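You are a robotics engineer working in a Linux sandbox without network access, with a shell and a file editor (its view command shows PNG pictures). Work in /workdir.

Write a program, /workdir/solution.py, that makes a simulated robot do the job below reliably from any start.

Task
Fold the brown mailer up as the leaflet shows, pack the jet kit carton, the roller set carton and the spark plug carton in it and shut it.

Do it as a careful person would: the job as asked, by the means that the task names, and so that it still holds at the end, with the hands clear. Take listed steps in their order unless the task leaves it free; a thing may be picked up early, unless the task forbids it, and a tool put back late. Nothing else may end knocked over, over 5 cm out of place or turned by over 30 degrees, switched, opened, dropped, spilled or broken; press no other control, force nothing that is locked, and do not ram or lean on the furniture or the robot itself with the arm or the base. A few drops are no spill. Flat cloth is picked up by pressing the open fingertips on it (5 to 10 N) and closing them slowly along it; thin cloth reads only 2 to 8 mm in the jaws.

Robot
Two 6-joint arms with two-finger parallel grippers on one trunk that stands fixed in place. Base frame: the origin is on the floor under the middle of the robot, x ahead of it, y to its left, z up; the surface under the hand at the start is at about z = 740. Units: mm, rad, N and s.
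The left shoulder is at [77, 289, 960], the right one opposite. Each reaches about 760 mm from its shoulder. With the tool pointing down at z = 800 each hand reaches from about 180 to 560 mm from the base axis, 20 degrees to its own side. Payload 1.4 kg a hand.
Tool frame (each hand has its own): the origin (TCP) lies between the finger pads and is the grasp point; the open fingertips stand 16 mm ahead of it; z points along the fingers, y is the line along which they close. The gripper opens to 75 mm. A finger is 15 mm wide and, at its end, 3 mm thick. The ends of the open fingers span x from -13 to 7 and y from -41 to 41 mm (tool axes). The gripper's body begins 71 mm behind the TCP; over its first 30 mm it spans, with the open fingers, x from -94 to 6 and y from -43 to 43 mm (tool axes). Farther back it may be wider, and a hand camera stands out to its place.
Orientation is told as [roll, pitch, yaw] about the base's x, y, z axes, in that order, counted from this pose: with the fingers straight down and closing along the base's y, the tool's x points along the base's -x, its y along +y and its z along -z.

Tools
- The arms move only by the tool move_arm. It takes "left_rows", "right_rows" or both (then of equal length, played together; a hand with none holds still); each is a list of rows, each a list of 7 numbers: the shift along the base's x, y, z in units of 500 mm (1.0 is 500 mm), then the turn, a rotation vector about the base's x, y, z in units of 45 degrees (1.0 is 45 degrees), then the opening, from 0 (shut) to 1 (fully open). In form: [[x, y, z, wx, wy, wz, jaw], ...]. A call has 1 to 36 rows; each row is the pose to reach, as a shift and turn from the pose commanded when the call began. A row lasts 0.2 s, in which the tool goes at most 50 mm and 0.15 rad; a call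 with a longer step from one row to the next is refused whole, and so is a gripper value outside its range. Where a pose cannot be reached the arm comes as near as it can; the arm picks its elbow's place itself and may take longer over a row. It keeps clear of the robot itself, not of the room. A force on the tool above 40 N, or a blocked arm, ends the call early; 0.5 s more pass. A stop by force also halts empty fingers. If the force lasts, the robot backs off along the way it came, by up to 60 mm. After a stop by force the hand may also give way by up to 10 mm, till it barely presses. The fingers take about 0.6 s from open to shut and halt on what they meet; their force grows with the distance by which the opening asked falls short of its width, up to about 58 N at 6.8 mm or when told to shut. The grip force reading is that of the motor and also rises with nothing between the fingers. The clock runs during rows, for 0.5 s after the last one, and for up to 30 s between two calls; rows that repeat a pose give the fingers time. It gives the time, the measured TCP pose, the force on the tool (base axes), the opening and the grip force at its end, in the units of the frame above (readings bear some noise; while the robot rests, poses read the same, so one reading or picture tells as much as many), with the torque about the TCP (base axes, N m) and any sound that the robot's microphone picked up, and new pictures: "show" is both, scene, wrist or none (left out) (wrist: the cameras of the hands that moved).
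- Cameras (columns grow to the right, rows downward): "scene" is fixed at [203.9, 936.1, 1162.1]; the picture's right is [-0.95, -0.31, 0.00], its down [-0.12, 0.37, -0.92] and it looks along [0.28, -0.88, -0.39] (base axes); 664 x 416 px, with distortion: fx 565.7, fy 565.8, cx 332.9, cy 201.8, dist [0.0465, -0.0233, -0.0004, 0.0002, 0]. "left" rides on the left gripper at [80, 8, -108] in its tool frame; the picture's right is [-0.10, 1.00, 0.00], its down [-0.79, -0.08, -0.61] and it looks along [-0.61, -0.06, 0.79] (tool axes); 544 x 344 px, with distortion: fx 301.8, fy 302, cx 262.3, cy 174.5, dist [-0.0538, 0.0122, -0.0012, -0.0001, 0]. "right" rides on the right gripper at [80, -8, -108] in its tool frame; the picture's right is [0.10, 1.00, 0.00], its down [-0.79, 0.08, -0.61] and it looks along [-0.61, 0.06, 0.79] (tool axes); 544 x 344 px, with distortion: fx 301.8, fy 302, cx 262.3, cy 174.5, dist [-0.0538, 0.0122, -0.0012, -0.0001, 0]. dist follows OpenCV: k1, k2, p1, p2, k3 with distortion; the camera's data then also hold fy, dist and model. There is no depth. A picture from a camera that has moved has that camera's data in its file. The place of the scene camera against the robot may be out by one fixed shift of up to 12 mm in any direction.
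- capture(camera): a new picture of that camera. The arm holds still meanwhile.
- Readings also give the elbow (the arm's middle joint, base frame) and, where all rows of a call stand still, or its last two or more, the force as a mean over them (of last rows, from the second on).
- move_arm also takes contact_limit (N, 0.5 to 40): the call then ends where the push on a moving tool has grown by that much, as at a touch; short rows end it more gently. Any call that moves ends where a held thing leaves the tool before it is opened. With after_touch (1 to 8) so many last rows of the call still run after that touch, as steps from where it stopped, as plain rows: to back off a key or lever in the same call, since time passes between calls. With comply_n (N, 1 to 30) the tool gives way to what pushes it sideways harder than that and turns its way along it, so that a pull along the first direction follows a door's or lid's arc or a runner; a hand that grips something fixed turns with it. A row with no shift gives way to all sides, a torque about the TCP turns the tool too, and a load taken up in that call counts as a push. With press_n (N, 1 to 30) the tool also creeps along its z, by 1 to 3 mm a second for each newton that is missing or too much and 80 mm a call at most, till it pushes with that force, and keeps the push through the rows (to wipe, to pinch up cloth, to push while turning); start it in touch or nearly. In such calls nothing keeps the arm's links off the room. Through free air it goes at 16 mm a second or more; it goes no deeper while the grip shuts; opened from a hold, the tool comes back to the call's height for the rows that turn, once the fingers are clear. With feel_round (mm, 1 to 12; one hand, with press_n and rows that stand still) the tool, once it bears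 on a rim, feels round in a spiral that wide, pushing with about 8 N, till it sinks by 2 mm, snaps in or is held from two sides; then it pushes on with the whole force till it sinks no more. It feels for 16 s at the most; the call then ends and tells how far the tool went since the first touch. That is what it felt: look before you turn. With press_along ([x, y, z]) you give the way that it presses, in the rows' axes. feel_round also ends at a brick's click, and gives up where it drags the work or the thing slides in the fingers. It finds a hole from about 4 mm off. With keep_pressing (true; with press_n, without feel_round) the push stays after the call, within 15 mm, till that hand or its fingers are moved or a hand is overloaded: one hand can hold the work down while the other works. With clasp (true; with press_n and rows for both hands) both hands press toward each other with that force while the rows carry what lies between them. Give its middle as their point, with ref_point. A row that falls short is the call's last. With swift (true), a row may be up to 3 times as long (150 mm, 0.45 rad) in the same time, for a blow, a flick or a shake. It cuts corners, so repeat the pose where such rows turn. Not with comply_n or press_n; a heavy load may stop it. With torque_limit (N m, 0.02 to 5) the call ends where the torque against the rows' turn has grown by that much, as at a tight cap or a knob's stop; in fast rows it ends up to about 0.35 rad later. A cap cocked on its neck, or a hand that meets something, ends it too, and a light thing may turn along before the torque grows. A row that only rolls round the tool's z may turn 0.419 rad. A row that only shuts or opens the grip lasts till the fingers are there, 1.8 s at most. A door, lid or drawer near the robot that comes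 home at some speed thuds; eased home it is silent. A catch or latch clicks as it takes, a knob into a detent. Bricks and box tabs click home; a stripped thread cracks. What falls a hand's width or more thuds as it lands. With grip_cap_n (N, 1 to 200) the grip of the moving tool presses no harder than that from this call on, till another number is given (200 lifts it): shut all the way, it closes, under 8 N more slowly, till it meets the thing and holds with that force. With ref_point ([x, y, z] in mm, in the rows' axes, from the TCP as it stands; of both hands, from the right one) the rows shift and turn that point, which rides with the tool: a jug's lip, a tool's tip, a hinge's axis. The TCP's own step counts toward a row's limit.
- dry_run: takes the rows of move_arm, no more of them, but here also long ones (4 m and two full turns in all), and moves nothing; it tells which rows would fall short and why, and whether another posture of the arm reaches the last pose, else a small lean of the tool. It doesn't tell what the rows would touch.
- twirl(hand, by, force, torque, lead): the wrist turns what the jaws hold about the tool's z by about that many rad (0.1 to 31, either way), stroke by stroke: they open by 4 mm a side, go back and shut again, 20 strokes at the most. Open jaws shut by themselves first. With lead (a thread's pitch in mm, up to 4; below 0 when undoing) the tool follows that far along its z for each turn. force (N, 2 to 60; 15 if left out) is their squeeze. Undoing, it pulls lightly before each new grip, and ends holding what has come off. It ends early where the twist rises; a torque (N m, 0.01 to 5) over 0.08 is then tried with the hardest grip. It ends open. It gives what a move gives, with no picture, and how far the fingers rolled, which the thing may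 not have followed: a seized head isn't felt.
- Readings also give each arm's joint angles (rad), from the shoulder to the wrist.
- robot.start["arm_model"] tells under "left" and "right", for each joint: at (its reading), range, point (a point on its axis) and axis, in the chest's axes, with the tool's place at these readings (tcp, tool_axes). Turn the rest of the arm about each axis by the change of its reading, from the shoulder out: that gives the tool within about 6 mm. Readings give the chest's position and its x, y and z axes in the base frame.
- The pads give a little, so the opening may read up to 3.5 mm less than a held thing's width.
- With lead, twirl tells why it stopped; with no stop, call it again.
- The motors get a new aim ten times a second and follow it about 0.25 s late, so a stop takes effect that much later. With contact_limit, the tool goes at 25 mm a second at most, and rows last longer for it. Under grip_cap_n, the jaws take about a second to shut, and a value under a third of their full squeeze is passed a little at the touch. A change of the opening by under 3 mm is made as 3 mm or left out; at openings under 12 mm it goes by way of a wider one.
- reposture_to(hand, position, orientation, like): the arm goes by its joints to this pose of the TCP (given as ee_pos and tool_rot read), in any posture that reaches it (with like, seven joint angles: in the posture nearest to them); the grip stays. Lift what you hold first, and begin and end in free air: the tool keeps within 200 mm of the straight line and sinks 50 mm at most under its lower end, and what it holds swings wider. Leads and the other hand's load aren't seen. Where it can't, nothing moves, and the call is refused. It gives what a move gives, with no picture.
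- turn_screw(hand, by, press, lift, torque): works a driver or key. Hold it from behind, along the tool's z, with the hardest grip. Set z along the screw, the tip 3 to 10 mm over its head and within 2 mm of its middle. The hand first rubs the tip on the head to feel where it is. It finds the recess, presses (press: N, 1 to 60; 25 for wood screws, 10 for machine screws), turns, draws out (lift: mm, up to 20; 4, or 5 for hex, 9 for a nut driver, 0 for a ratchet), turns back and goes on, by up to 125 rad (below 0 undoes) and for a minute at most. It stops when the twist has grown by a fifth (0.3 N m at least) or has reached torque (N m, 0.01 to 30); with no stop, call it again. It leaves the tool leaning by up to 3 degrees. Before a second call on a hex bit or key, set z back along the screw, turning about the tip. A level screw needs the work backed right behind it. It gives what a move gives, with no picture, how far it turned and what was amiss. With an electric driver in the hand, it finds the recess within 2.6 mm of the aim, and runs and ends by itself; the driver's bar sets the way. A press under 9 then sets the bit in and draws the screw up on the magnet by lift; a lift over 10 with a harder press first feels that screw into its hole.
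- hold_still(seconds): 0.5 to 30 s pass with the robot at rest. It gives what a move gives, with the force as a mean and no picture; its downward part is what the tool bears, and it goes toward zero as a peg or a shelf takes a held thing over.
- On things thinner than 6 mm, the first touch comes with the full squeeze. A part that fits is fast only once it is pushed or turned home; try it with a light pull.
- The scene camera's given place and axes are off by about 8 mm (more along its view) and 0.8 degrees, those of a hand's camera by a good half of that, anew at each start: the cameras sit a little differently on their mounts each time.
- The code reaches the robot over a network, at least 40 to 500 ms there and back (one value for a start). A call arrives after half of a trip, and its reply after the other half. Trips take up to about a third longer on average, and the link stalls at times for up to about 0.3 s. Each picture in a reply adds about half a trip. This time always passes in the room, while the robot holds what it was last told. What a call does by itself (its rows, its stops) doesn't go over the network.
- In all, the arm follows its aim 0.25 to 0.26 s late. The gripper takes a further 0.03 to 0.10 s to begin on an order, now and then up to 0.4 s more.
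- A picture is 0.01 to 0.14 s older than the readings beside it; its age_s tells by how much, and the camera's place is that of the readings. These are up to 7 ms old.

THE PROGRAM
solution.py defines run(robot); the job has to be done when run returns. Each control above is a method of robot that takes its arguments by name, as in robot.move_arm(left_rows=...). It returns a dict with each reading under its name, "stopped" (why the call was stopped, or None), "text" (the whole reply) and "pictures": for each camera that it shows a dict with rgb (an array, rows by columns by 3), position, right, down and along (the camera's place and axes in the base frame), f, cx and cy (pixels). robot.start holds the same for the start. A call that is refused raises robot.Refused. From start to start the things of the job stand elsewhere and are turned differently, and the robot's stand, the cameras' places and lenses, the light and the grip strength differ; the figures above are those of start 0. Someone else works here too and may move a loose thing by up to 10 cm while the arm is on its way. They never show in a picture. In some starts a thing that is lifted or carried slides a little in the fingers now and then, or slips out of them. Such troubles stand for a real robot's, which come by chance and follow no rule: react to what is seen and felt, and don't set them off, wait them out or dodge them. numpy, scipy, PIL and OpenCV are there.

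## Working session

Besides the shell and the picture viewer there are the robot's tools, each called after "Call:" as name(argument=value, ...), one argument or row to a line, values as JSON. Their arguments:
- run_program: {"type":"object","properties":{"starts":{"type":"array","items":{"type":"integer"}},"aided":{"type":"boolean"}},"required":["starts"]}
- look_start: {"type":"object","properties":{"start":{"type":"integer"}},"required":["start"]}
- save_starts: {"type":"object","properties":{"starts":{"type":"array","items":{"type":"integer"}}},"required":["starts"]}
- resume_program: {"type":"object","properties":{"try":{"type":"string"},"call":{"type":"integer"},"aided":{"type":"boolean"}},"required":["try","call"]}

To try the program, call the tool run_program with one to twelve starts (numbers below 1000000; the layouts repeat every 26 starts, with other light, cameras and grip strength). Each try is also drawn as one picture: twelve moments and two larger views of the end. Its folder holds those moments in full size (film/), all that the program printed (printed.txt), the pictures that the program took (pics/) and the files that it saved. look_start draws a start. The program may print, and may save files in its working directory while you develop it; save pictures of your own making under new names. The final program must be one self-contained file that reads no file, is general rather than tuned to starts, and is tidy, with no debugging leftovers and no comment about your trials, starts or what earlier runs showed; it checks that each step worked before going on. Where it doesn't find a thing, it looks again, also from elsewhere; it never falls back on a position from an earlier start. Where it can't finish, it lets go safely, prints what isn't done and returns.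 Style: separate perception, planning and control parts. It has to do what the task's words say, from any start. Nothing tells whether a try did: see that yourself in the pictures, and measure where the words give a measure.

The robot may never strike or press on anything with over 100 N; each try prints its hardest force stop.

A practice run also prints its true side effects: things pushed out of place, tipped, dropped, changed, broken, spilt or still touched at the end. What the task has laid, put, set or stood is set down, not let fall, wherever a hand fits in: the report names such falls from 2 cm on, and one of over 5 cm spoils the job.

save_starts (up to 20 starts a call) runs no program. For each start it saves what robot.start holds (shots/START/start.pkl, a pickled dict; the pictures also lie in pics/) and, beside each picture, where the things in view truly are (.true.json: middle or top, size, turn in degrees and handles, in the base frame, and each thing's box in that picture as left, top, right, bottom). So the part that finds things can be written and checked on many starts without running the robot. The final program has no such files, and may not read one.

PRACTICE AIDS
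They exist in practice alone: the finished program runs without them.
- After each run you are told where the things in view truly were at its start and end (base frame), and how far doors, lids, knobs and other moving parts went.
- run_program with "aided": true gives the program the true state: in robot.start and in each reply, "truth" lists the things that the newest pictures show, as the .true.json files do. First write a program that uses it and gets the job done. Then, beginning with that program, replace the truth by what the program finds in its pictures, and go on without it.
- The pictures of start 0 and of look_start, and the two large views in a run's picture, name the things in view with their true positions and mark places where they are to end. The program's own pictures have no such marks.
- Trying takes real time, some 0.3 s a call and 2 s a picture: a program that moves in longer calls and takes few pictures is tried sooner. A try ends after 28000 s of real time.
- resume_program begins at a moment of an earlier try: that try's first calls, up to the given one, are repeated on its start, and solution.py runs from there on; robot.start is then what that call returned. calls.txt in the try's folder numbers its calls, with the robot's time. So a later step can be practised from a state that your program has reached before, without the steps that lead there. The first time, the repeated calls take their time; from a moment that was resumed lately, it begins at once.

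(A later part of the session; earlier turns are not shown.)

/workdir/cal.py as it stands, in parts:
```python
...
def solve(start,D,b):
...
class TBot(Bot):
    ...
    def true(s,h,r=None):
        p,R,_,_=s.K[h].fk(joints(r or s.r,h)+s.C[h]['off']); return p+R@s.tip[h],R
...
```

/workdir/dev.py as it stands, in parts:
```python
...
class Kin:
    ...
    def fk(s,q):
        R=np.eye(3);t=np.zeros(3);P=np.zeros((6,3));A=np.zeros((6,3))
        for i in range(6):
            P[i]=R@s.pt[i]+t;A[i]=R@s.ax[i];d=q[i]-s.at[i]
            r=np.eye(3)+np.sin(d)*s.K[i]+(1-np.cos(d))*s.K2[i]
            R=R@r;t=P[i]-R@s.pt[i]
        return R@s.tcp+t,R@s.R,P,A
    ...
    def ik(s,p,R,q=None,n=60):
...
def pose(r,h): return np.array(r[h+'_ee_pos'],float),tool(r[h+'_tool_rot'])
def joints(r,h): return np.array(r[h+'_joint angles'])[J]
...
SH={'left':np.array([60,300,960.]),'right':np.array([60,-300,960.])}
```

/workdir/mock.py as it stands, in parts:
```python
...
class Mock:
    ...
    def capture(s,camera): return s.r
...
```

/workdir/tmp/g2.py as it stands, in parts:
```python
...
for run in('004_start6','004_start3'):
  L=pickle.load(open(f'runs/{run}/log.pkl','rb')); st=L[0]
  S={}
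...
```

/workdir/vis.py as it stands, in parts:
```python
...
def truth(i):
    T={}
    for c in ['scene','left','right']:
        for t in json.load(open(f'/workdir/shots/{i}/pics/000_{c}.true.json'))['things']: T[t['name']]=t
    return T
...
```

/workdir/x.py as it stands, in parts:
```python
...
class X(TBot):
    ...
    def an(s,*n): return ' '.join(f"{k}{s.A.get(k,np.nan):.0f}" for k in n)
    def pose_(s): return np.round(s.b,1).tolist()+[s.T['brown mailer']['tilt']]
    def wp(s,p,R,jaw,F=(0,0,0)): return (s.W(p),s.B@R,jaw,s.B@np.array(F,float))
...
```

```bash
cd /workdir && ls runs | tr '\n' ' ' && for r in 004_start6 014_start6 039_start6 040_start6 041_start6 042_start6; do echo "#### $r"; cat runs/$r/solution.py; done
```

```text
003_start6 004_start3 004_start6 005_start6 006_start6 007_start6 008_start6 009_start6 010_start6 011_start6 012_start6 013_start6 014_start6 015_start6 016_start6 017_start6 018_start6 019_start6 020_start6 021_start6 022_start6 023_start6 024_start6 025_start6 026_start6 027_start6 028_start6 029_start6 030_start6 031_start6 032_start6 033_start6 034_start6 035_start6 036_start6 037_start6 038_start6 039_start6 040_start6 041_start6 042_start6 043_start6 044_start6 045_start6 046_start6 047_start6 048_start6 049_start6 050_start6 051_start6 052_start6 053_start6 054_start6 #### 004_start6
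import sys; sys.path.insert(0,'/workdir')
from vis import *
def run(robot):
    b=Bot(robot); rng=np.random.default_rng(1)
    K={h:Kin(robot.start,h) for h in SH}
    bp=blankpose(robot.start['truth']); C=np.array([bp[0],bp[1],743])
    def jgo(h,q,**kw):
        q0=K[h].ik(*b.cmd[h],joints(b.r,h))[0]
        b.go(**{h:jpath(K[h],q0,q)},**kw)
        if 'reach' in b.r['text']: print(b.r['text'][-200:])
    park={h:K[h].ik(np.array([280,s*430,980.]),Rz(s*30)@R0)[0] for h,s in(('left',1),('right',-1))}
    for h in SH: jgo(h,park[h])
    for h in SH:
        n=0
        while n<22:
            p=C+[rng.uniform(-120,120),rng.uniform(-150,150),rng.uniform(60,200)]
            d=p-SH[h]; az=np.degrees(np.arctan2(d[1],d[0]))
            R=Rz(az)@Ry(rng.uniform(-35,25))@Rx(rng.uniform(-35,35))@Rz(rng.uniform(-90,90))@R0
            q,e=K[h].ik(p,R)
            if e>1 or margin(K[h],q)<.15 or q[2]<.6: continue
            cam=p+R@[80,0,-108]; al=R@[-.45,0,.89]
            if al[2]>-.7 or cam[2]<900 or cam[0]<190: continue
            hit=cam+al*(743-cam[2])/al[2]
            if np.linalg.norm(hit-C)>110: continue
            q0=joints(b.r,h)
            if min(P[0][2] for P in jpath(K[h],q0,q))<795: continue
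            jgo(h,q,show='wrist'); n+=1
        jgo(h,park[h])
    b.save('log.pkl')
#### 014_start6
import sys; sys.path.insert(0,'/workdir')
from cal import *
def run(robot):
    b=TBot(robot,6)
    P=np.array([300,560,900.])
    b.mv(left=[([350,350,930],R0,1),(P,Rz(0)@R0,1)],show='scene')
    b.mv(left=[(P,Rz(90)@R0,1)],show='scene')
    b.mv(left=[(P,Rz(90)@R0,0),(None,),(None,)],show='scene')
    b.mv(left=[([350,350,930],R0,0)])
    # drag
    B,o=b.B.copy(),b.o.copy(); b.ang('a')
    def wp(B,o,s,z,f=0): return (o+B@[0,s*150,z],B@ori(0,0,s*15),0,[0,0,-f])
    b.mv(left=[wp(B,o,1,30)],right=[wp(B,o,-1,30)])
    b.mv(left=[wp(B,o,1,2),wp(B,o,1,1,5)],right=[wp(B,o,-1,2),wp(B,o,-1,1,5)],step=10); b.show('left'); b.show('right')
    o2=np.array([400,20,740.])
    b.mv(left=[wp(Rz(0),o2,1,1,5)],right=[wp(Rz(0),o2,-1,1,5)],step=8,show='scene'); b.ang('b'); b.show('left'); b.show('right')
    b.mv(left=[wp(Rz(25),o2,1,1,5)],right=[wp(Rz(25),o2,-1,1,5)],step=8); b.ang('c')
    b.mv(left=[wp(Rz(0),o2,1,1,5)],right=[wp(Rz(0),o2,-1,1,5)],step=8); b.ang('d')
    b.mv(left=[wp(Rz(0),o2,1,80)],right=[wp(Rz(0),o2,-1,80)],show='both'); b.ang('e')
    b.save('log.pkl')
#### 039_start6
import sys; sys.path.insert(0,'/workdir')
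from steps import *
def run(robot):
    b=X(robot,6)
    front_wall(b)
    for sg in(1,-1): back_ear(b,sg)
    for sg in(-1,1): front_ear(b,sg)
    b.mv(left=[(None,)],show='scene')
    b.done()
#### 040_start6
import sys; sys.path.insert(0,'/workdir')
from steps import *
def run(robot):
    b=X(robot,6,'039_start6'); S=Side(b,-1); S.use('w'); S.use('h')
    H=ori(-30,0,36); hu,hv=10,30; HP=(hu,hv,2); R=flapR((-1,0),90,10)
    S.mv(h=[((0,90,130),H,0)],w=[((-80,-70,130),R,.3)])
    S.mv(h=[((hu+8,hv,30),H,0)]); S.mv(h=[(HP,H,0),(HP,H,0,(0,0,-18))],step=6); S.rep('flat','fw')
    S.mv(w=[((-68,-50,100),R,.5),((-66,-50,62),R,.5)],step=15)
    for u,f in((-36,4),(-94,-1),(-36,7)):
        S.mv(w=[((u,-50,62),R,.5,(f,0,0))],step=6); b.wait(5); S.rep(u,'fw'); S.mv(w=[((-66,-50,62),R,.5)],step=6); S.rep('free','fw')
    S.mv(w=[((-70,-60,130),R,.5)])
    back_ear(b,-1,163,12)
    back_wall(b)
    b.done()
#### 041_start6
import sys; sys.path.insert(0,'/workdir')
from steps import *
def run(robot):
    b=X(robot,6,'040_start6'); S=Side(b,1); g=eargrip
    p=S.at(); O=np.array([61.5,-100,1.5]); t=lambda d,jaw,F,out=0:(O+Ry(-d)@(p-O)-out*ori(0,-40-d)[:,2],ori(0,-40-d),jaw,F)
    S.mv(w=[t(d,0,(0,0,-7)) for d in range(0,19,3)]); b.wait(4); S.rep('s1','bw','lbe')
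    S.mv(w=[t(d,0,(0,0,-2)) for d in range(18,-10,-3)]); S.mv(w=[t(-9,.5,(0,0,0))]*4); S.rep('free','bw','lbe')
    S.freeze(); a=b.A['bw']
    S.mv(w=[g(a,3,.5)]); S.mv(w=[g(a,3,0)]*5); S.rep('grip','bw','lbe')
    S.mv(w=[g(a,3,0,up=28)],step=8); S.rep('up','bw','lbe'); print(b.T['right inner wall']['centre'])
    T=Side(b,-1); T.B,T.o=S.B,S.o; T.use('w'); rise,over,pinch=roll_poses(); p0,R,_,_=rise(0)
    T.mv(w=[(p0+[0,-45,120],R,0),(p0+[0,-45,5],R,0)]); T.mv(w=[(p0,R,0)],step=10)
    S.mv(w=[g(a,3,0),g(a,3,0,0,(0,0,-8))],step=8); T.rep('down','bw','row')
    S.mv(w=[g(x,3+x-a,0,0,(0,0,-8)) for x in np.linspace(a,88,14)]+[g(88,91-a,0,0,(0,0,-14))]); S.rep('s2','bw','lbe','rbe','l')
    roll(T)
    b.done()
#### 042_start6
import sys; sys.path.insert(0,'/workdir')
from steps import *
def run(robot):
    b=X(robot,6,'041_start6'); S=Side(b,1); g=eargrip; T=Side(b,-1); T.use('w')
    H=ori(0,0,-25); T.mv(w=[((-30,-160,110),H,0),((-30,-160,15),H,0)]); T.mv(w=[((-30,-160,2),H,0,(0,0,-6))],step=6)
    p=S.at(); O=np.array([61.5,-100,1.5]); t=lambda d,jaw,F,out=0:(O+Ry(-d)@(p-O)-out*ori(0,-58-d)[:,2],ori(0,-58-d),jaw,F)
    S.mv(w=[t(d,0,(0,0,-2)) for d in range(0,-16,-3)]); S.mv(w=[t(-15,.5,(0,0,0))]*4); S.rep('free','bw','lbe')
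    S.freeze(); a=b.A['bw']
    S.mv(w=[g(a,3,.5)]); S.mv(w=[g(a,3,0)]*5); S.rep('grip','bw','lbe')
    T.mv(w=[((-30,-160,2),H,0),((-30,-160,70),H,0)])
    S.mv(w=[g(a,3,0,up=28)],step=8); S.rep('up','bw','lbe'); print(b.T['right inner wall']['centre'])
    T.B,T.o=S.B,S.o; rise,over,pinch=roll_poses(); p0,R,_,_=rise(0)
    T.mv(w=[(p0+[0,-45,70],R,0),(p0+[0,-45,5],R,0)]); T.mv(w=[(p0,R,0)],step=10)
    S.mv(w=[g(a,3,0),g(a,3,0,0,(0,0,-8))],step=8); T.rep('down','bw','row')
    S.mv(w=[g(x,3+x-a,0,0,(0,0,-8)) for x in np.linspace(a,90,14)]+[g(90,93-a,0,0,(0,0,-14))]); S.rep('s2','bw','lbe','rbe','l')
    roll(T)
    b.done()
```

```bash
cd /workdir && for r in 043 044 045 046 047 048 049 050 051; do echo "#### $r"; tail -n +4 runs/${r}_start6/solution.py; done
```

```text
#### 043
    b=X(robot,6,'042_start6'); S=Side(b,1); g=eargrip; T=Side(b,-1); a=b.A['bw']
    S.mv(w=[g(a,3,0,up=55)],step=8); S.rep('up','bw','lbe'); print(b.T['right inner wall']['centre'])
    rise,over,pinch=roll_poses(); p0,R,_,_=rise(0)
    T.mv(w=[(p0+[0,-45,90],R,0),(p0+[0,-45,5],R,0)]); T.mv(w=[(p0,R,0)],step=10)
    S.mv(w=[g(a,3,0),g(a,3,0,0,(0,0,-8))],step=8); T.rep('down','bw','row')
    S.mv(w=[g(x,3+x-a,0,0,(0,0,-8)) for x in np.linspace(a,90,14)]+[g(90,93-a,0,0,(0,0,-14))]); S.rep('s2','bw','lbe','rbe','l')
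    roll(T)
    T.mv(w=[pinch(110,.4)]); S.mv(w=[g(90,93-a,0)]*2+[g(90,93-a,.5)]*4+[g(90,93-a,.5,10,up=70)],show='both'); S.rep('end','bw','fw','row','rwt','riw')
    b.done()
#### 044
    b=X(robot,6,'043_start6'); S=Side(b,1); g=eargrip; T=Side(b,-1); a=27
    rise,over,pinch=roll_poses(); p0,R,_,_=rise(0)
    T.mv(w=[(p0+[0,0,30],R,0),(p0+[0,-50,30],R,0),(p0+[0,-50,5],R,0)])
    p,Q=b.goal['left']; p=S.M@S.B.T@(p-S.o); Q=S.M@S.B.T@Q@S.M; O=np.array([0,-103,0.])
    t=lambda d,N:(O+Rx(d)@(p-O),Rx(d)@Q,0,(0,0,-N))
    S.mv(w=[t(d,6) for d in(0,2,4,6,8)]); S.rep('up','bw','lbe','low'); print(b.T['right inner wall']['centre'])
    T.mv(w=[(p0,R,0)],step=10)
    S.mv(w=[t(4,6),t(0,6),t(0,12)],step=8); T.rep('down','bw','row')
    if b.A['row']>3: roll(T)
    T.mv(w=[pinch(110,.4)]); S.mv(w=[t(0,0)]*2+[(p,Q,.5)]*4+[(p+[-10,0,70],Q,.5)],show='both'); S.rep('end','bw','fw','row','rwt','riw')
    b.done()
#### 045
    b=X(robot,6,'044_start6'); S=Side(b,1); T=Side(b,-1); R=flapR((0,-1),0,0,25); N=('*ow','*wt','*iw','fw','bw')
    pinch=lambda z,gap:((-8,-104.8+max(gap,10)/2,z),R,gap/75)
    T.mv(w=[pinch(40,40),pinch(8,36)],step=6); T.rep('deep',*N)
    for i in range(3):
        T.mv(w=[pinch(8,j) for j in np.linspace(30,0,10)]); T.rep('shut',*N); print(b.r['right_opening'],b.r['right_grip_force'],b.r.get('sound'))
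        T.mv(w=[pinch(8,30)]*4); T.rep('open',*N)
    p,Q=b.goal['left']; p=S.M@S.B.T@(p-S.o); Q=S.M@S.B.T@Q@S.M
    T.mv(w=[((-8,-100,8),R,.4),((-8,-100,120),R,.4)]); T.rep('off',*N); S.mv(w=[(p,Q,0)]*2+[(p,Q,.4)]*4+[(p+[-10,0,70],Q,.4)],show='both'); T.rep('end',*N)
    b.done()
#### 046
    b=X(robot,6,'045_start6'); T=Side(b,-1); R=flapR((0,-1),0,0,25); P=np.array([-8,-100,35.])
    b.mv(left=[((330,280,920),ori(0,-20),0)])
    T.mv(w=[((-30,-100,120),R,.5),(P,R,.5)]); T.mv(w=[(P,R,0)]*4)
    T.B=Rz(0); T.o=np.array([360,0,740.]); T.mv(w=[(P,R,0)],step=10); fake(b,360,0,0); T.rep('moved','bw','fw')
    S=Side(b,1); S.use('w'); rise,over,_=roll_poses(); p0,Q,_,_=rise(0); O=np.array([0,-105,0.])
    t=lambda d,N:(O+Rx(d)@(P-O),Rx(d)@R,0,(0,0,-N))
    S.mv(w=[(p0+[0,-50,90],Q,0),(p0+[0,-50,5],Q,0)]); T.mv(w=[t(3,4),t(6,4)]); S.mv(w=[(p0,Q,0)],step=10); T.mv(w=[t(3,4),t(0,12)]); S.rep('down','low')
    roll(S)
    T.mv(w=[t(0,0)]+[(P,R,.5)]*4+[((-30,-100,130),R,.5),((-30,-190,140),R,.5)])
    T.freeze(); T.use('h'); frontgrip(T,1); pin=wing(T); b.wait(6); unwing(T,pin); frontgrip(T,0)
    b.mv(left=[((330,200,880),None,.5)])
    S.freeze(); frontgrip(S,1); pin=wing(S); frontgrip(S,0)
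    b.done()
#### 047
    b=X(robot,6,'045_start6'); T=Side(b,-1); R=flapR((0,-1),0,0,25); P=np.array([-8,-100,35.])
    h='left'; b.q[h]=joints(b.r,h); b.goal[h]=b.true(h); b.cmd[h]=list(pose(b.r,h))
    b.mv(left=[((330,280,920),ori(0,-20),0)])
    T.mv(w=[((-30,-100,120),R,.5),(P,R,.5)]); T.mv(w=[(P,R,0)]*4)
    T.B=Rz(0); T.o=np.array([360,0,740.]); T.mv(w=[(P,R,0)],step=10); fake(b,360,0,0); T.rep('moved','bw','fw')
    S=Side(b,1); S.use('w'); rise,over,_=roll_poses(); p0,Q,_,_=rise(0); O=np.array([0,-105,0.])
    t=lambda d,N:(O+Rx(d)@(P-O),Rx(d)@R,0,(0,0,-N))
    S.mv(w=[(p0+[0,-50,90],Q,0),(p0+[0,-50,5],Q,0)]); T.mv(w=[t(3,4),t(6,4)]); S.mv(w=[(p0,Q,0)],step=10); T.mv(w=[t(3,4),t(0,12)]); S.rep('down','low')
    roll(S)
    T.mv(w=[t(0,0)]+[(P,R,.5)]*4+[((-30,-100,130),R,.5),((-30,-190,140),R,.5)])
    T.freeze(); T.use('h'); frontgrip(T,1); pin=wing(T); b.wait(6); unwing(T,pin); frontgrip(T,0)
    b.mv(left=[((330,200,880),None,.5)])
    if b.A['rlw']<60 and type(robot).__name__!='Mock': return b.done()
    S.freeze(); frontgrip(S,1); pin=wing(S); frontgrip(S,0)
    b.done()
#### 048
    b=X(robot,6,'047_start6'); T=Side(b,-1); R=flapR((0,-1),0,0,25); P=np.array([-8,-100,35.]); S=Side(b,1); N=('*ow','*wt','*iw','fw','bw')
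    for i in range(3):
        b.mv(left=[(None,None,0)]*3); S.rep('shut',*N); print(b.r['left_opening'],b.r['left_grip_force'])
    S.mv(w=[((-8,-100,14),R,.4)]*3+[((-30,-100,120),R,.4)]); S.rep('open',*N)
    T.mv(w=[(P,R,.5)]*4+[((-30,-100,130),R,.5),((-30,-190,140),R,.5)]); T.rep('off')
    T.freeze(); T.use('h'); frontgrip(T,1); T.rep('grip','fw',who='h'); print(b.r['left_opening']); pin=wing(T); b.wait(6); unwing(T,pin); frontgrip(T,0)
    b.mv(left=[((330,200,880),None,.5)])
    if b.A['rlw']<60 and type(robot).__name__!='Mock': return b.done()
    S.freeze(); frontgrip(S,1); pin=wing(S); frontgrip(S,0)
    b.done()
#### 049
    b=X(robot,6,'048_start6'); T=Side(b,-1); S=Side(b,1); N=('l','tf','llw','rlw','fw')
    jmv(T,'w',((-70,-150,130),ori(90,0,-22),.5)); jmv(S,'w',((-30,-190,130),ori(-85,0,-42),.3))
    frontgrip(S,1); pin=wing(S,16,63); frontgrip(S,0)
    st=lambda t,f=1,**k:straddle(0,t,np.interp(t,[0,90],[20,70]),np.interp(t,[0,60,110],[5,-10,-30]),3.5*f,back=np.interp(t,[45,90],[6,2]),uh=62,v=-40,**k)
    p,R,j,_=st(0)
    T.mv(w=[((0,-130,220),R,j),(p+[18,-80,0],R,j),(p+[18,0,0],R,j)])
    for a,c in((0,30),(30,60),(60,90),(90,112)):
        T.mv(w=[st(t) for t in np.linspace(a,c,6)],step=8); S.mv(w=[pin(13,0,(5*max(0,np.cos(np.radians(c))),0,0))]); T.rep(c,*N)
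    b.wait(5); p,R,j,_=st(50,0); T.mv(w=[st(t,0) for t in(100,80,60,50)]+[(p+[0,-100,10],R,j)],show='both'); S.mv(w=[pin(16)]); unwing(S,pin); T.rep('free',*N)
    b.done()
#### 050
    b=X(robot,6,'049_start6'); T=Side(b,-1); S=Side(b,1); N=('l','tf','llw','rlw','fw')
    pin=wing(S,16,63); frontgrip(S,0)
    st=lambda t,f=1,**k:straddle(0,t,np.interp(t,[0,90],[20,70]),np.interp(t,[0,60,110],[5,-10,-30]),3.5*f,back=np.interp(t,[45,90],[6,2]),uh=62,v=-40,**k)
    p,R,j,_=st(0)
    T.mv(w=[((0,-130,220),R,j),(p+[18,-80,0],R,j),(p+[18,0,0],R,j)])
    for a,c in((0,30),(30,60),(60,90),(90,112)):
        T.mv(w=[st(t) for t in np.linspace(a,c,6)],step=8); S.mv(w=[pin(13,0,(5*max(0,np.cos(np.radians(c))),0,0))]); T.rep(c,*N)
    b.wait(5); p,R,j,_=st(50,0); T.mv(w=[st(t,0) for t in(100,80,60,50)]+[(p+[0,-100,10],R,j)],show='both'); S.mv(w=[pin(16)]); unwing(S,pin); T.rep('free',*N)
    b.done()
#### 051
    b=X(robot,6,'050_start6'); T=Side(b,-1); S=Side(b,1); N=('l','tf','llw','rlw','fw','bw')
    b.mv(right=[(b.goal['right'][0]+[-25,-90,20],None)])
    jmv(T,'h',((-70,160,130),ori(-90,0,22),.5)); T.freeze(); frontgrip(T,1)
    T.B=Rz(0); T.o=np.array([395,0,740.]); T.mv(h=[((-63,62,50),ori(-90,0,22),0,(0,0,-1))]*3+[((-63,62,50),ori(-90,0,22),0,(0,0,-15))],step=8); fake(b,395,0,0); T.freeze()
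    l,t=b.A['l'],b.A['tf']; g=tuckgrip
    T.mv(w=[g(l,t,.6,75)]); T.mv(w=[g(l,t,.6)]); T.mv(w=[g(l,t,0)]*3); T.rep('grip',*N)
    for a,c in((0,.33),(.33,.66),(.66,1)):
        T.mv(w=[g(l+(-30-l)*x,t+(116-t)*x,0,0,2.8) for x in np.linspace(a,c,8)]); T.rep(c,*N)
    b.wait(5); T.mv(w=[g(-30+18*x,116-46*x,0) for x in np.linspace(0,1,8)]); T.mv(w=[g(-12,70,.5)]*4+[g(-12,70,.5,80)]); T.rep('rest',*N)
    frontgrip(T,0); H=ori(0,-15,28); jmv(T,'h',((-30,150,130),H,0)); T.freeze()
    T.mv(h=[((-10,101,90),H,0)]); T.mv(h=[((-10,101,75),H,0),((-10,101,75),H,0,(0,0,-15))],step=5); T.rep('hold',*N,who='h')
    b.done()
```

```bash
cd /workdir && python3 - <<'E'
import cv2,numpy as np
ims=[cv2.imread(f'start0/pics/000_{c}.png') for c in('scene','left','right')]
print([i.shape for i in ims])
a=np.zeros((416+344,1088,3),'u1'); a[:416,:664]=ims[0][:416,:664]; a[416:,:544]=ims[1][:344,:544]; a[416:,544:]=ims[2][:344,:544]
cv2.imwrite('tmp/a.png',a)
E
ls runs/054_start6 runs/054_start6/film
```

```text
[(416, 664, 3), (344, 544, 3), (344, 544, 3)]
runs/054_start6:
calls.txt
film
film.png
log.pkl
printed.txt
solution.py
state.pkl

runs/054_start6/film:
00_623s.png
01_623s.png
02_656s.png
03_656s.png
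04_656s.png
05_656s.png
06_696s.png
07_696s.png
08_696s.png
09_696s.png
10_696s.png
11_696s.png
```

View /workdir/tmp/a.png

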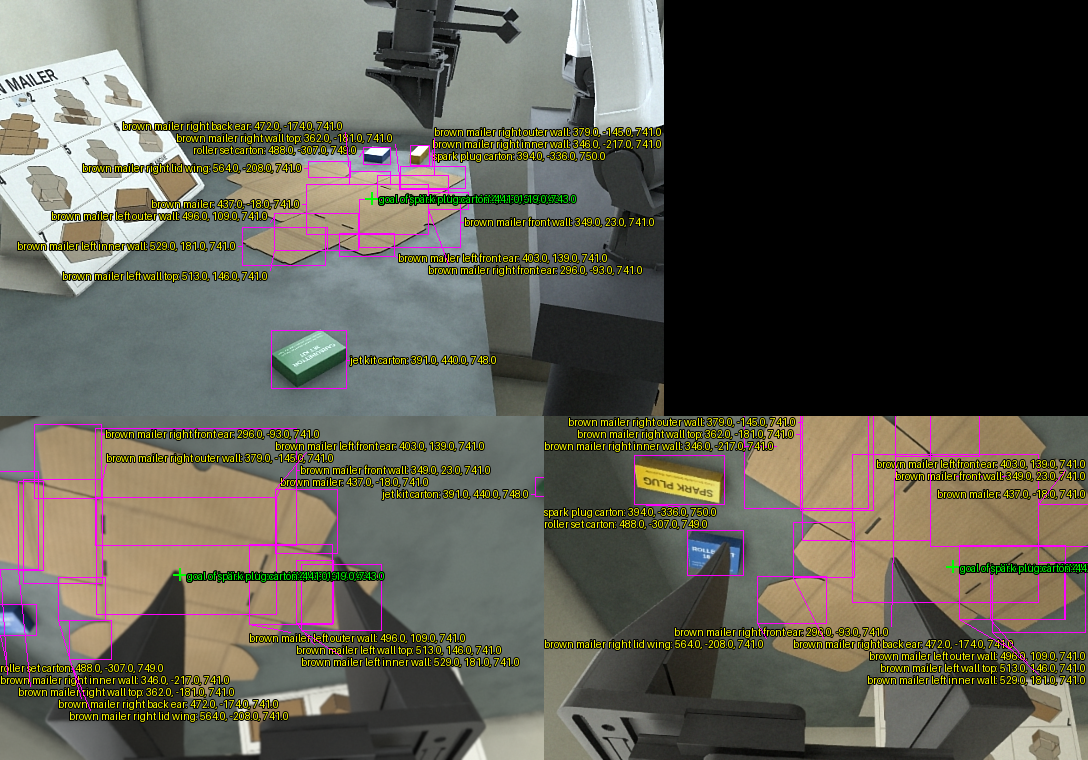

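```bash
cd /workdir && cat tmp/lay.py && python3 tmp/lay.py && python3 - <<'E'
import sys; sys.path.insert(0,'/workdir')
from vis import *
for i in range(26):
    T=truth(i); s=pickle.load(open(f'shots/{i}/start.pkl','rb'))
    print(i,' '.join(f"{n[:4]}{[int(x) for x in t['centre'][:2]]}{int(t['yaw'])}" for n,t in sorted(T.items()) if 'mailer' not in n and 'centre' in t and 'yaw' in t),np.round(s['pictures']['scene']['position']).astype(int).tolist())
E
```

```text
import sys; sys.path.insert(0,'/workdir')
from vis import *
ims=[]; s=4.
for i in range(26):
    st=pickle.load(open(f'shots/{i}/start.pkl','rb')); c=st['pictures']['scene']; T=truth(i)
    im=rect(c,np.array(c['position']),camR(c),s,(900,0,650,-650),741)
    px=lambda P:np.round(np.c_[(650-P[:,1])/s,(900-P[:,0])/s]).astype('i4')
    for n,t in T.items():
        if 'carton' in n:
            a,b=t['size'][:2]; cv2.polylines(im,[px(np.array([(a,b),(a,-b),(-a,-b),(-a,b)])/2@Rz(t['yaw'])[:2,:2].T+t['centre'][:2])],1,(0,255,255))
    cv2.polylines(im,[px(outline()+[385,0])],1,(0,0,255))
    for y in(300,-300): cv2.circle(im,tuple(px(np.array([[60,y]]))[0]),4,(255,0,255),-1)
    cv2.putText(im,f"{i} {np.round(c['position']).astype(int)}",(2,12),0,.42,(0,255,255)); ims.append(im)
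ims+=[0*im]*4
cv2.imwrite('tmp/a.png',np.vstack([np.hstack(ims[i:i+5]) for i in range(0,30,5)]))
0 jet [391, 440]58 roll[488, -307]85 spar[394, -336]-95 [204, 936, 1162]
1 jet [373, 427]38 roll[454, -273]-180 spar[317, -219]-152 [480, 953, 1227]
2 jet [351, 485]-101 roll[490, -228]68 spar[300, -173]-156 [179, 1315, 1220]
3 jet [442, 251]175 roll[390, -433]145 spar[246, -427]-69 [137, 785, 1144]
4 jet [346, 499]-97 roll[513, -182]-138 spar[356, -268]0 [-50, 935, 1114]
5 jet [600, 39]42 roll[296, -501]129 spar[143, -460]156 [626, 936, 1372]
6 jet [424, 412]46 roll[499, -298]95 spar[353, -313]102 [36, 885, 1065]
7 jet [420, 351]20 roll[538, -277]-152 spar[484, -396]-176 [13, 782, 1064]
8 jet [432, 313]-168 roll[492, -377]-78 spar[314, -368]-36 [402, 840, 1114]
9 jet [300, 447]141 roll[396, -222]-117 [-202, 1185, 1361]
10 jet [655, -77]132 roll[276, -589]-102 spar[60, -501]-164 [963, 346, 1176]
11 jet [415, 333]96 roll[379, -321]-178 [-164, 1666, 1222]
12 jet [389, 355]180 roll[485, -378]172 spar[313, -344]-139 [81, 804, 1188]
13 jet [360, 397]14 roll[461, -269]139 spar[313, -285]125 [56, 862, 1121]
14 jet [305, 448]-37 roll[411, -316]-15 spar[271, -278]59 [372, 974, 1202]
15 jet [418, 330]-118 roll[512, -343]130 spar[349, -416]-13 [22, 1201, 1288]
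16 jet [383, 313]-104 roll[496, -426]13 spar[366, -331]-104 [116, 738, 1165]
17 jet [361, 304]-107 roll[482, -363]-48 spar[316, -407]142 [-105, 714, 1194]
18 jet [396, 401]168 roll[420, -262]-119 spar[346, -331]-67 [-10, 821, 1209]
19 jet [368, 418]32 roll[513, -265]-37 spar[420, -312]-68 [89, 1264, 1206]
20 jet [339, 283]-114 roll[414, -410]117 spar[322, -420]-60 [-22, 1102, 1204]
21 jet [377, 391]42 roll[571, -247]-146 spar[367, -341]-85 [302, 906, 1118]
22 jet [371, 304]23 roll[452, -387]151 spar[329, -368]-143 [54, -390, 2093]
23 jet [84, 501]167 roll[547, -18]-172 spar[407, -140]-13 [284, -92, 1779]
24 jet [279, 358]-135 roll[411, -330]-63 [-44, 795, 1237]
25 jet [411, 354]-129 roll[492, -318]99 spar[342, -380]-114 [-63, 779, 1156]
```

View /workdir/tmp/a.png

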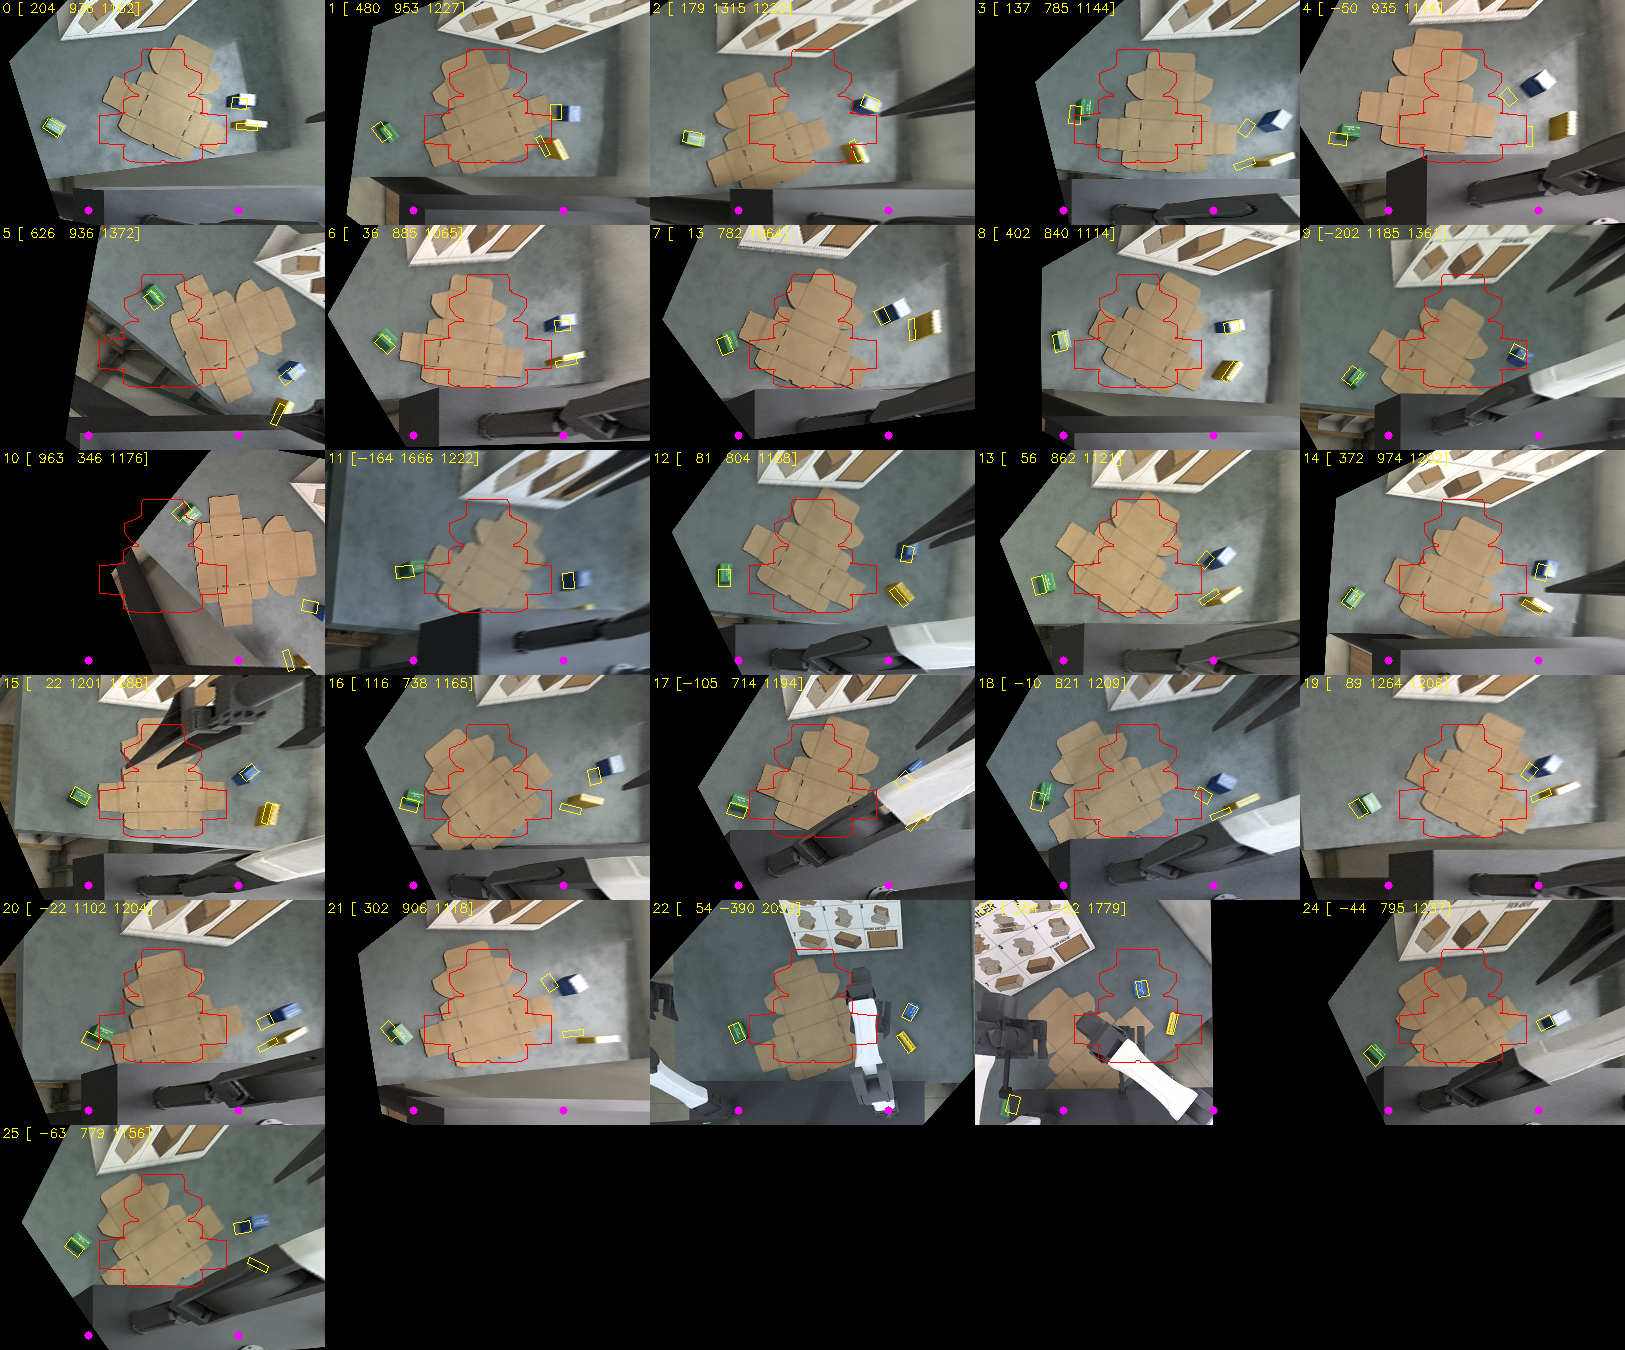

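```bash
cd /workdir && cat > tmp/fr.py <<'E'
import sys; sys.path.insert(0,'/workdir')
from dev import *
for run in('004_start3','004_start6'):
    L=pickle.load(open(f'runs/{run}/log.pkl','rb'))
    for h in SH:
        k=Kin(L[0],h); prev=joints(L[0],h); E=[];S=[];G=[]
        for r in L[1:]:
            q=joints(r,h); qc=k.ik(*r['cmd'][h],q)[0]
            if np.abs(qc-prev).max()>.05:
                p,R,P,A=k.fk(q); qm=k.ik(*pose(r,h),q)[0]
                E.append(qm-qc); S.append(np.clip((qc-prev)/.02,-1,1)); G.append(np.cross(A,p-R[:,2]*80-P)@[0,0,-1.]/1000)
            prev=qc
        E,S,G=map(np.array,(E,S,G)); out=[]
        for j in range(6):
            X=np.c_[S[:,j],G[:,j]]; c=np.linalg.lstsq(X,E[:,j],rcond=1e-2)[0]; out.append([c[0]*1e3,c[1]*[80,80,80,10,10,10][j],np.std(E[:,j]-X@c)*1e3,E[:,j].std()*1e3])
        print(run,h); print(np.array(out).T.round(1))
import glob
seen=set()
for f in sorted(glob.glob('runs/0[2-5]*/log.pkl')):
    for r in pickle.load(open(f,'rb')):
        for l in r.get('text','').split('\n'):
            if not l.startswith(('left_','right_','chest','time')) and l[:22] not in seen: seen.add(l[:22]); print(f[5:8],l[:260],'|',r.get('stopped'))
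print([k for k in r]); print([t['name'].replace('brown mailer','') for t in r['truth']]); print(r['truth'][0],r['truth'][3])
E
python3 tmp/fr.py | cut -c1-600
```

```text
004_start3 left
[[  0.1  -6.2   0.5   7.7 -10.    1.8]
 [  0.    1.2  -4.5  -1.2  -2.7   8.8]
 [ 11.1  15.7  24.   19.2   8.4  11.6]
 [ 11.1  16.6  24.   19.4  12.4  13.9]]
004_start3 right
[[ -1.1 -10.7 -10.  -18.9  -9.3 -12. ]
 [  0.    2.3  -4.4  -2.2  -0.6  -5.9]
 [ 27.3  25.5  45.6  35.9  29.2  50.3]
 [ 27.4  27.   46.4  40.6  30.9  51.7]]
004_start6 left
[[-0.9 -4.3 -1.6 -0.7 -2.5 -1.4]
 [ 0.  -0.3  0.9  0.5  0.2  0. ]
 [ 2.8  3.6  4.5  3.8  2.2  3.5]
 [ 3.   5.7  4.7  4.1  3.8  3.8]]
004_start6 right
[[ -0.9  -8.4 -10.6  -4.9   7.3  -5.1]
 [  0.   -2.1   4.2   0.2   2.8   1.4]
 [ 15.1  22.3  29.2  15.2  14.8  16.9]
 [ 15.1  24.   31.1  15.7  15.9  17.6]]
020 left joints allow a turn about the tool's z of: [2.269, -1.92] | None
020 right joints allow a turn about the tool's z of: [1.745, -2.443] | None
023 right hand out of reach, approached as far as the arm can: row 3 (row 3: the arm would meet the other arm; short by 6.0 mm and 0.017 rad) | None
045 stopped in row 7 (right hand): the held thing left the tool; the commanded pose is now the measured one | stopped in row 7 (right hand): the held thing left the tool; the commanded pose is now the measured one
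045 heard: click, click | None
046 left hand out of reach, approached as far as the arm can: row 20 (row 20: joint 4 at its end (1 is at the shoulder); short by 7.0 mm and 0.105 rad) | None
046 the left forearm leant on something, up to 10 N | None
047 stopped in row 2 (left hand): the held thing left the tool; the commanded pose is now the measured one | stopped in row 2 (left hand): the held thing left the tool; the commanded pose is now the measured one
050 stopped in row 8 (left hand): the held thing left the tool; the commanded pose is now the measured one | stopped in row 8 (left hand): the held thing left the tool; the commanded pose is now the measured one
053 stopped in row 11 (right hand): the held thing left the tool; the commanded pose is now the measured one | stopped in row 11 (right hand): the held thing left the tool; the commanded pose is now the measured one
054 stopped in row 2 (right hand): the held thing left the tool; the commanded pose is now the measured one | stopped in row 2 (right hand): the held thing left the tool; the commanded pose is now the measured one
['stopped', 'text', 'time', 'left_ee_pos', 'left_tool_rot', 'left_ft_force', 'left_mean force', 'left_ft_torque', 'left_opening', 'left_grip_force', 'left_joint angles', 'left_elbow', 'right_ee_pos', 'right_tool_rot', 'right_ft_force', 'right_mean force', 'right_ft_torque', 'right_opening', 'right_grip_force', 'right_joint angles', 'right_elbow', "left joints allow a turn about the tool's z of", 'chest position', 'chest axes', 'truth', 'pictures', 'cmd']
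['', 'jet kit carton', ' inside', 'roller set carton', 'spark plug carton', ' left wall top', ' left outer wall', ' left lid wing', ' left inner wall', ' left front ear', ' lid', ' tuck flap', ' front wall', ' right wall top', ' back wall', ' right front ear']
{'name': 'brown mailer', 'centre': [410.0, -25.0, 741.0], 'size': [206.0, 123.0, 3.0], 'yaw': -92.0, 'tilt': 0, 'foot_top_z': [740.0, 743.0]} {'name': 'roller set carton', 'centre': [499.0, -298.0, 749.0], 'size': [62.0, 44.0, 19.0], 'yaw': 95.0, 'tilt': 0, 'foot_top_z': [740.0, 759.0]}
```

```bash
mkdir -p /workdir/src && cd /workdir
cat > src/10_head.py <<'E'
"""Folds a flat mailer, packs three cartons into it and shuts it.

Parts: models (arms, hands, mailer, cartons), perception, planning, control, skills, and the job.
Units are mm, N and degrees; joint angles are in rad.  The mailer's frame has its origin on the table
under the middle of the base, u toward the lid, v to the left and z up.
"""
import re
from collections import namedtuple

import cv2
import numpy as np
from scipy.optimize import least_squares
from scipy.spatial.transform import Rotation

cv2.setNumThreads(1)

TABLE = 740.0
HANDS = ("left", "right")
SIGN = {"left": 1, "right": -1}
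OTHER = {"left": "right", "right": "left"}
UP = np.array([0.0, 0.0, 1.0])
DOWNWARD = np.diag([-1.0, 1.0, -1.0])
FULL_GAP = 75.0


class Trouble(Exception):
    """A step did not work."""


# ======================================================================================================
# Geometry
# ======================================================================================================

def sind(angle):
    return np.sin(np.radians(angle))


def cosd(angle):
    return np.cos(np.radians(angle))


def vec(*values):
    return np.array(values, float)


def unit(v):
    return v / np.maximum(np.linalg.norm(v, axis=-1, keepdims=True), 1e-9)


def wrap(angle, period=360.0):
    return (angle + period / 2) % period - period / 2


def rot(rotation_vector):
    return cv2.Rodrigues(np.array(rotation_vector, float))[0]


def rotvec(matrix):
    return Rotation.from_matrix(matrix).as_rotvec()


def rot_x(angle):
    return rot([np.radians(angle), 0, 0])


def rot_y(angle):
    return rot([0, np.radians(angle), 0])


def rot_z(angle):
    return rot([0, 0, np.radians(angle)])


def hand_axes(yaw, lean_u=0.0, lean_v=0.0):
    """Tool axes of a downward hand, turned by yaw, whose wrist leans toward +u and +v."""
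    return rot(np.radians([-lean_v, lean_u, 0])) @ rot_z(yaw) @ DOWNWARD


def place(pose, points):
    """Base-frame positions of points given in a frame (x, y, yaw) on the table."""
    return np.asarray(points, float) @ rot_z(pose[2]).T + vec(pose[0], pose[1], TABLE)


def unplace(pose, points):
    return (np.asarray(points, float) - vec(pose[0], pose[1], TABLE)) @ rot_z(pose[2])


def at_height(points, z):
    return np.c_[points, np.full(len(points), float(z))]


def border_samples(polygon, spacing, margin=2.0):
    """Points along the sides of a polygon, with their outward normals."""
    following = np.roll(polygon, -1, 0)
    sense = np.sign((polygon[:, 0] * following[:, 1] - polygon[:, 1] * following[:, 0]).sum())
    points, normals = [], []
    for a, b in zip(polygon, following):
        length = np.linalg.norm(b - a)
        if length > 2 * margin + 1:
            along = (b - a) / length
            for s in np.linspace(margin, length - margin, max(2, int(length / spacing))):
                points.append(a + s * along)
                normals.append(sense * vec(along[1], -along[0]))
    return np.array(points), np.array(normals)


E
cat > src/20_arm.py <<'E'
# ======================================================================================================
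# Models
# ======================================================================================================

class Arm:
    """Kinematics of one arm.  True joint angles are the readings plus calibrated offsets."""

    JOINTS = [0, 1, 3, 4, 5, 6]
    STIFFNESS = vec(80, 80, 80, 10, 10, 10) * 1000  # N mm / rad
    MARGIN = vec(0.05, 0.05, 0.12, 0.05, 0.05, 0.05)

    def __init__(self, start, name):
        model = start["arm_model"][name]
        chest, axes = np.array(start["chest position"]), np.array(start["chest axes"])
        self.name = name
        self.home = np.array(model["at"])[self.JOINTS]
        self.range = np.array(model["range"])[self.JOINTS]
        self.points = np.array(model["point"])[self.JOINTS] @ axes + chest
        self.axes = unit(np.array(model["axis"])[self.JOINTS] @ axes)
        self.tcp = np.array(model["tcp"]) @ axes + chest
        self.tool = rot(rotvec((np.array(model["tool_axes"]) @ axes).T))
        self.offset = np.zeros(6)
        position, tool = self.read_pose(start)
        eye, eye_axes = nominal_camera(start["pictures"][name])
        self.mount = (tool.T @ (eye - position), tool.T @ eye_axes)

    def read_pose(self, reading):
        turn = Rotation.from_euler("xyz", reading[self.name + "_tool_rot"]).as_matrix()
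        return np.array(reading[self.name + "_ee_pos"], float), turn @ DOWNWARD

    def joints(self, reading):
        return np.array(reading[self.name + "_joint angles"])[self.JOINTS] + self.offset

    def limits(self):
        return self.range[:, 0] + self.offset + self.MARGIN, self.range[:, 1] + self.offset - self.MARGIN

    def chain(self, q):
        """TCP, tool axes, joint points and joint axes."""
        turn, shift = np.eye(3), np.zeros(3)
        points, axes = np.zeros((6, 3)), np.zeros((6, 3))
        for i in range(6):
            points[i], axes[i] = turn @ self.points[i] + shift, turn @ self.axes[i]
            turn = turn @ rot(self.axes[i] * (q[i] - self.home[i]))
            shift = points[i] - turn @ self.points[i]
        return turn @ self.tcp + shift, turn @ self.tool, points, axes

    def forward(self, q):
        return self.chain(q)[:2]

    def camera(self, q):
        position, tool = self.forward(q)
        return position + tool @ self.mount[0], tool @ self.mount[1]

    def inverse(self, target, target_axes, point, q):
        """Joints that put a tool point on the target; at a limit the orientation gives way first.

        Also returns the miss, in mm plus degrees."""
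        low, high = self.limits()
        q = np.clip(q, low, high)
        weight = 25.0
        for _ in range(40):
            position, tool, points, axes = self.chain(q)
            position = position + tool @ point
            error = np.r_[target - position, weight * rotvec(target_axes @ tool.T)]
            jacobian = np.vstack([np.cross(axes, position - points).T, weight * axes.T])
            for _ in range(4):
                step = np.linalg.solve(jacobian.T @ jacobian + 10 * np.eye(6), jacobian.T @ error)
                stuck = ((q <= low) & (step < 0)) | ((q >= high) & (step > 0))
                if not stuck.any():
                    break
                jacobian[:, stuck] = 0
            if np.abs(step).max() < 2e-4:
                break
            q = np.clip(q + step * min(1, 0.3 / np.abs(step).max()), low, high)
        return q, np.linalg.norm(error[:3]) + np.degrees(np.linalg.norm(error[3:]) / weight)

    def posture(self, target, target_axes, point):
        """Like inverse, from whichever roll of the wrist serves best."""
        reach = target - self.points[0]
        seed = self.home.copy()
        seed[0] += self.axes[0][2] * (np.arctan2(reach[1], reach[0])
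                                      - np.arctan2(*(self.tcp - self.points[0])[1::-1]))
        best = None
        for roll in (0.0, 1.6, -1.6):
            found = self.inverse(target, target_axes, point, np.r_[seed[:5], roll])
            if best is None or found[1] < best[1]:
                best = found
            if best[1] < 0.5:
                break
        return best

    def spheres(self, q):
        """Centres and radii of spheres that cover the forearm, the hand and its camera."""
        position, tool, points, _ = self.chain(q)
        hand = np.array([(0, 0, 0, 42), (-35, 0, -40, 55), (-20, 0, -85, 55), (-70, 0, -85, 55),
                         (-44, 0, -135, 45), (-44, 0, -190, 45), (35, 0, -122, 22), (87, 0, -120, 28)], float)
        centres = np.vstack([hand[:, :3] @ tool.T + position, np.linspace(points[2], points[3], 6)])
        return centres, np.r_[hand[:, 3], np.full(6, 42.0)]


def arm_clearance(arm, q, other, other_q):
    (a, radii_a), (b, radii_b) = arm.spheres(q), other.spheres(other_q)
    return (np.linalg.norm(a[:, None] - b, axis=2) - radii_a[:, None] - radii_b).min()


def cuboid(xs, ys, zs):
    return np.array([(x, y, z) for x in xs for y in ys for z in zs], float)


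def hand_shape(gap):
    """Convex pieces of a hand in its tool frame."""
    sections = [(0, -6, 3), (16, -20, 6), (28, -31, 10), (46, -50, 16), (66, -76, 26), (80, -94, 27)]
    pieces = [cuboid((-94, 6), (-43, 43), (-64, -101))]
    for side in (1, -1):
        cuts = [cuboid((back, 6), (side * gap / 2, side * (gap / 2 + thickness)), [16 - depth])
                for depth, back, thickness in sections]
        pieces += [np.vstack(pair) for pair in zip(cuts, cuts[1:])]
    return pieces


E
python3 - <<'E'
import sys; sys.path.insert(0,'/workdir')
from dev import *
s=pickle.load(open('shots/0/start.pkl','rb'))
k=Kin(s,'left'); print(k.pt,k.ax,k.at); print({a:(b if a!='rgb' else 0) for a,b in s['pictures']['left'].items()})
for q2 in(0.03,.15,.3,.6):
    q=k.at.copy(); q[2]=q2; P=k.fk(q)[2]; print(q2,np.linalg.norm(P[3]-P[1]))
import json
print([(i,np.round(pickle.load(open(f'shots/{i}/start.pkl','rb'))['chest position']).tolist(),[t['foot_top_z'][0] for t in json.load(open(f'shots/{i}/pics/000_scene.true.json'))['things'] if t['name']=='brown mailer']) for i in(1,2,5,9,23,31,36)])
print([[(c['rgb'].shape[:2],round(c['f']),c['model']) for c in pickle.load(open(f'shots/{i}/start.pkl','rb'))['pictures'].values()] for i in(1,2,5,9,23,31)])
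E
```

```text
[[  59.93  299.99  919.1 ]
 [  76.53  288.79  960.  ]
 [ 154.42  236.58 1206.8 ]
 [ 363.51   96.26 1192.6 ]
 [ 395.41   74.96 1118.  ]
 [ 362.11   97.26 1083.4 ]] [[ 0.    0.   -1.  ]
 [ 0.56  0.83  0.  ]
 [ 0.56  0.83  0.  ]
 [ 0.56  0.83  0.  ]
 [ 0.83 -0.56 -0.02]
 [ 0.01 -0.01  1.  ]] [0.59 0.36 1.5  1.29 1.57 0.59]
{'position': array([ 237.5,  105.9, 1061.9]), 'right': array([0.1 , 0.99, 0.01]), 'down': array([ 0.8 , -0.08,  0.6 ]), 'along': array([ 0.6 , -0.06, -0.8 ]), 'f': 301.8, 'cx': 262.3, 'cy': 174.5, 'fy': 302.0, 'dist': array([-0.05,  0.01, -0.  , -0.  ,  0.  ]), 'model': 'radial', 'age_s': 0.03, 'rgb': 0}
0.03 513.3819329765545
0.15 515.7000547499373
0.3 515.9887879011692
0.6 507.8822940666681
[(1, [-0.0, -0.0, 960.0], [740.0]), (2, [0.0, 0.0, 960.0], [740.0]), (5, [-0.0, 0.0, 960.0], [740.0]), (9, [0.0, 0.0, 960.0], [740.0]), (23, [0.0, 0.0, 960.0], [740.0]), (31, [0.0, 0.0, 960.0], [740.0]), (36, [-0.0, -0.0, 960.0], [740.0])]
[[((416, 664), 526, 'radial'), ((344, 544), 302, 'radial'), ((344, 544), 302, 'radial')], [((416, 664), 566, 'radial'), ((344, 544), 302, 'radial'), ((344, 544), 302, 'radial')], [((416, 664), 566, 'radial'), ((344, 544), 302, 'radial'), ((344, 544), 302, 'radial')], [((416, 664), 566, 'radial'), ((344, 544), 302, 'radial'), ((344, 544), 302, 'radial')], [((416, 664), 452, 'radial'), ((344, 544), 302, 'radial'), ((344, 544), 302, 'radial')], [((416, 664), 566, 'radial'), ((344, 544), 302, 'radial'), ((344, 544), 302, 'radial')]]
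```

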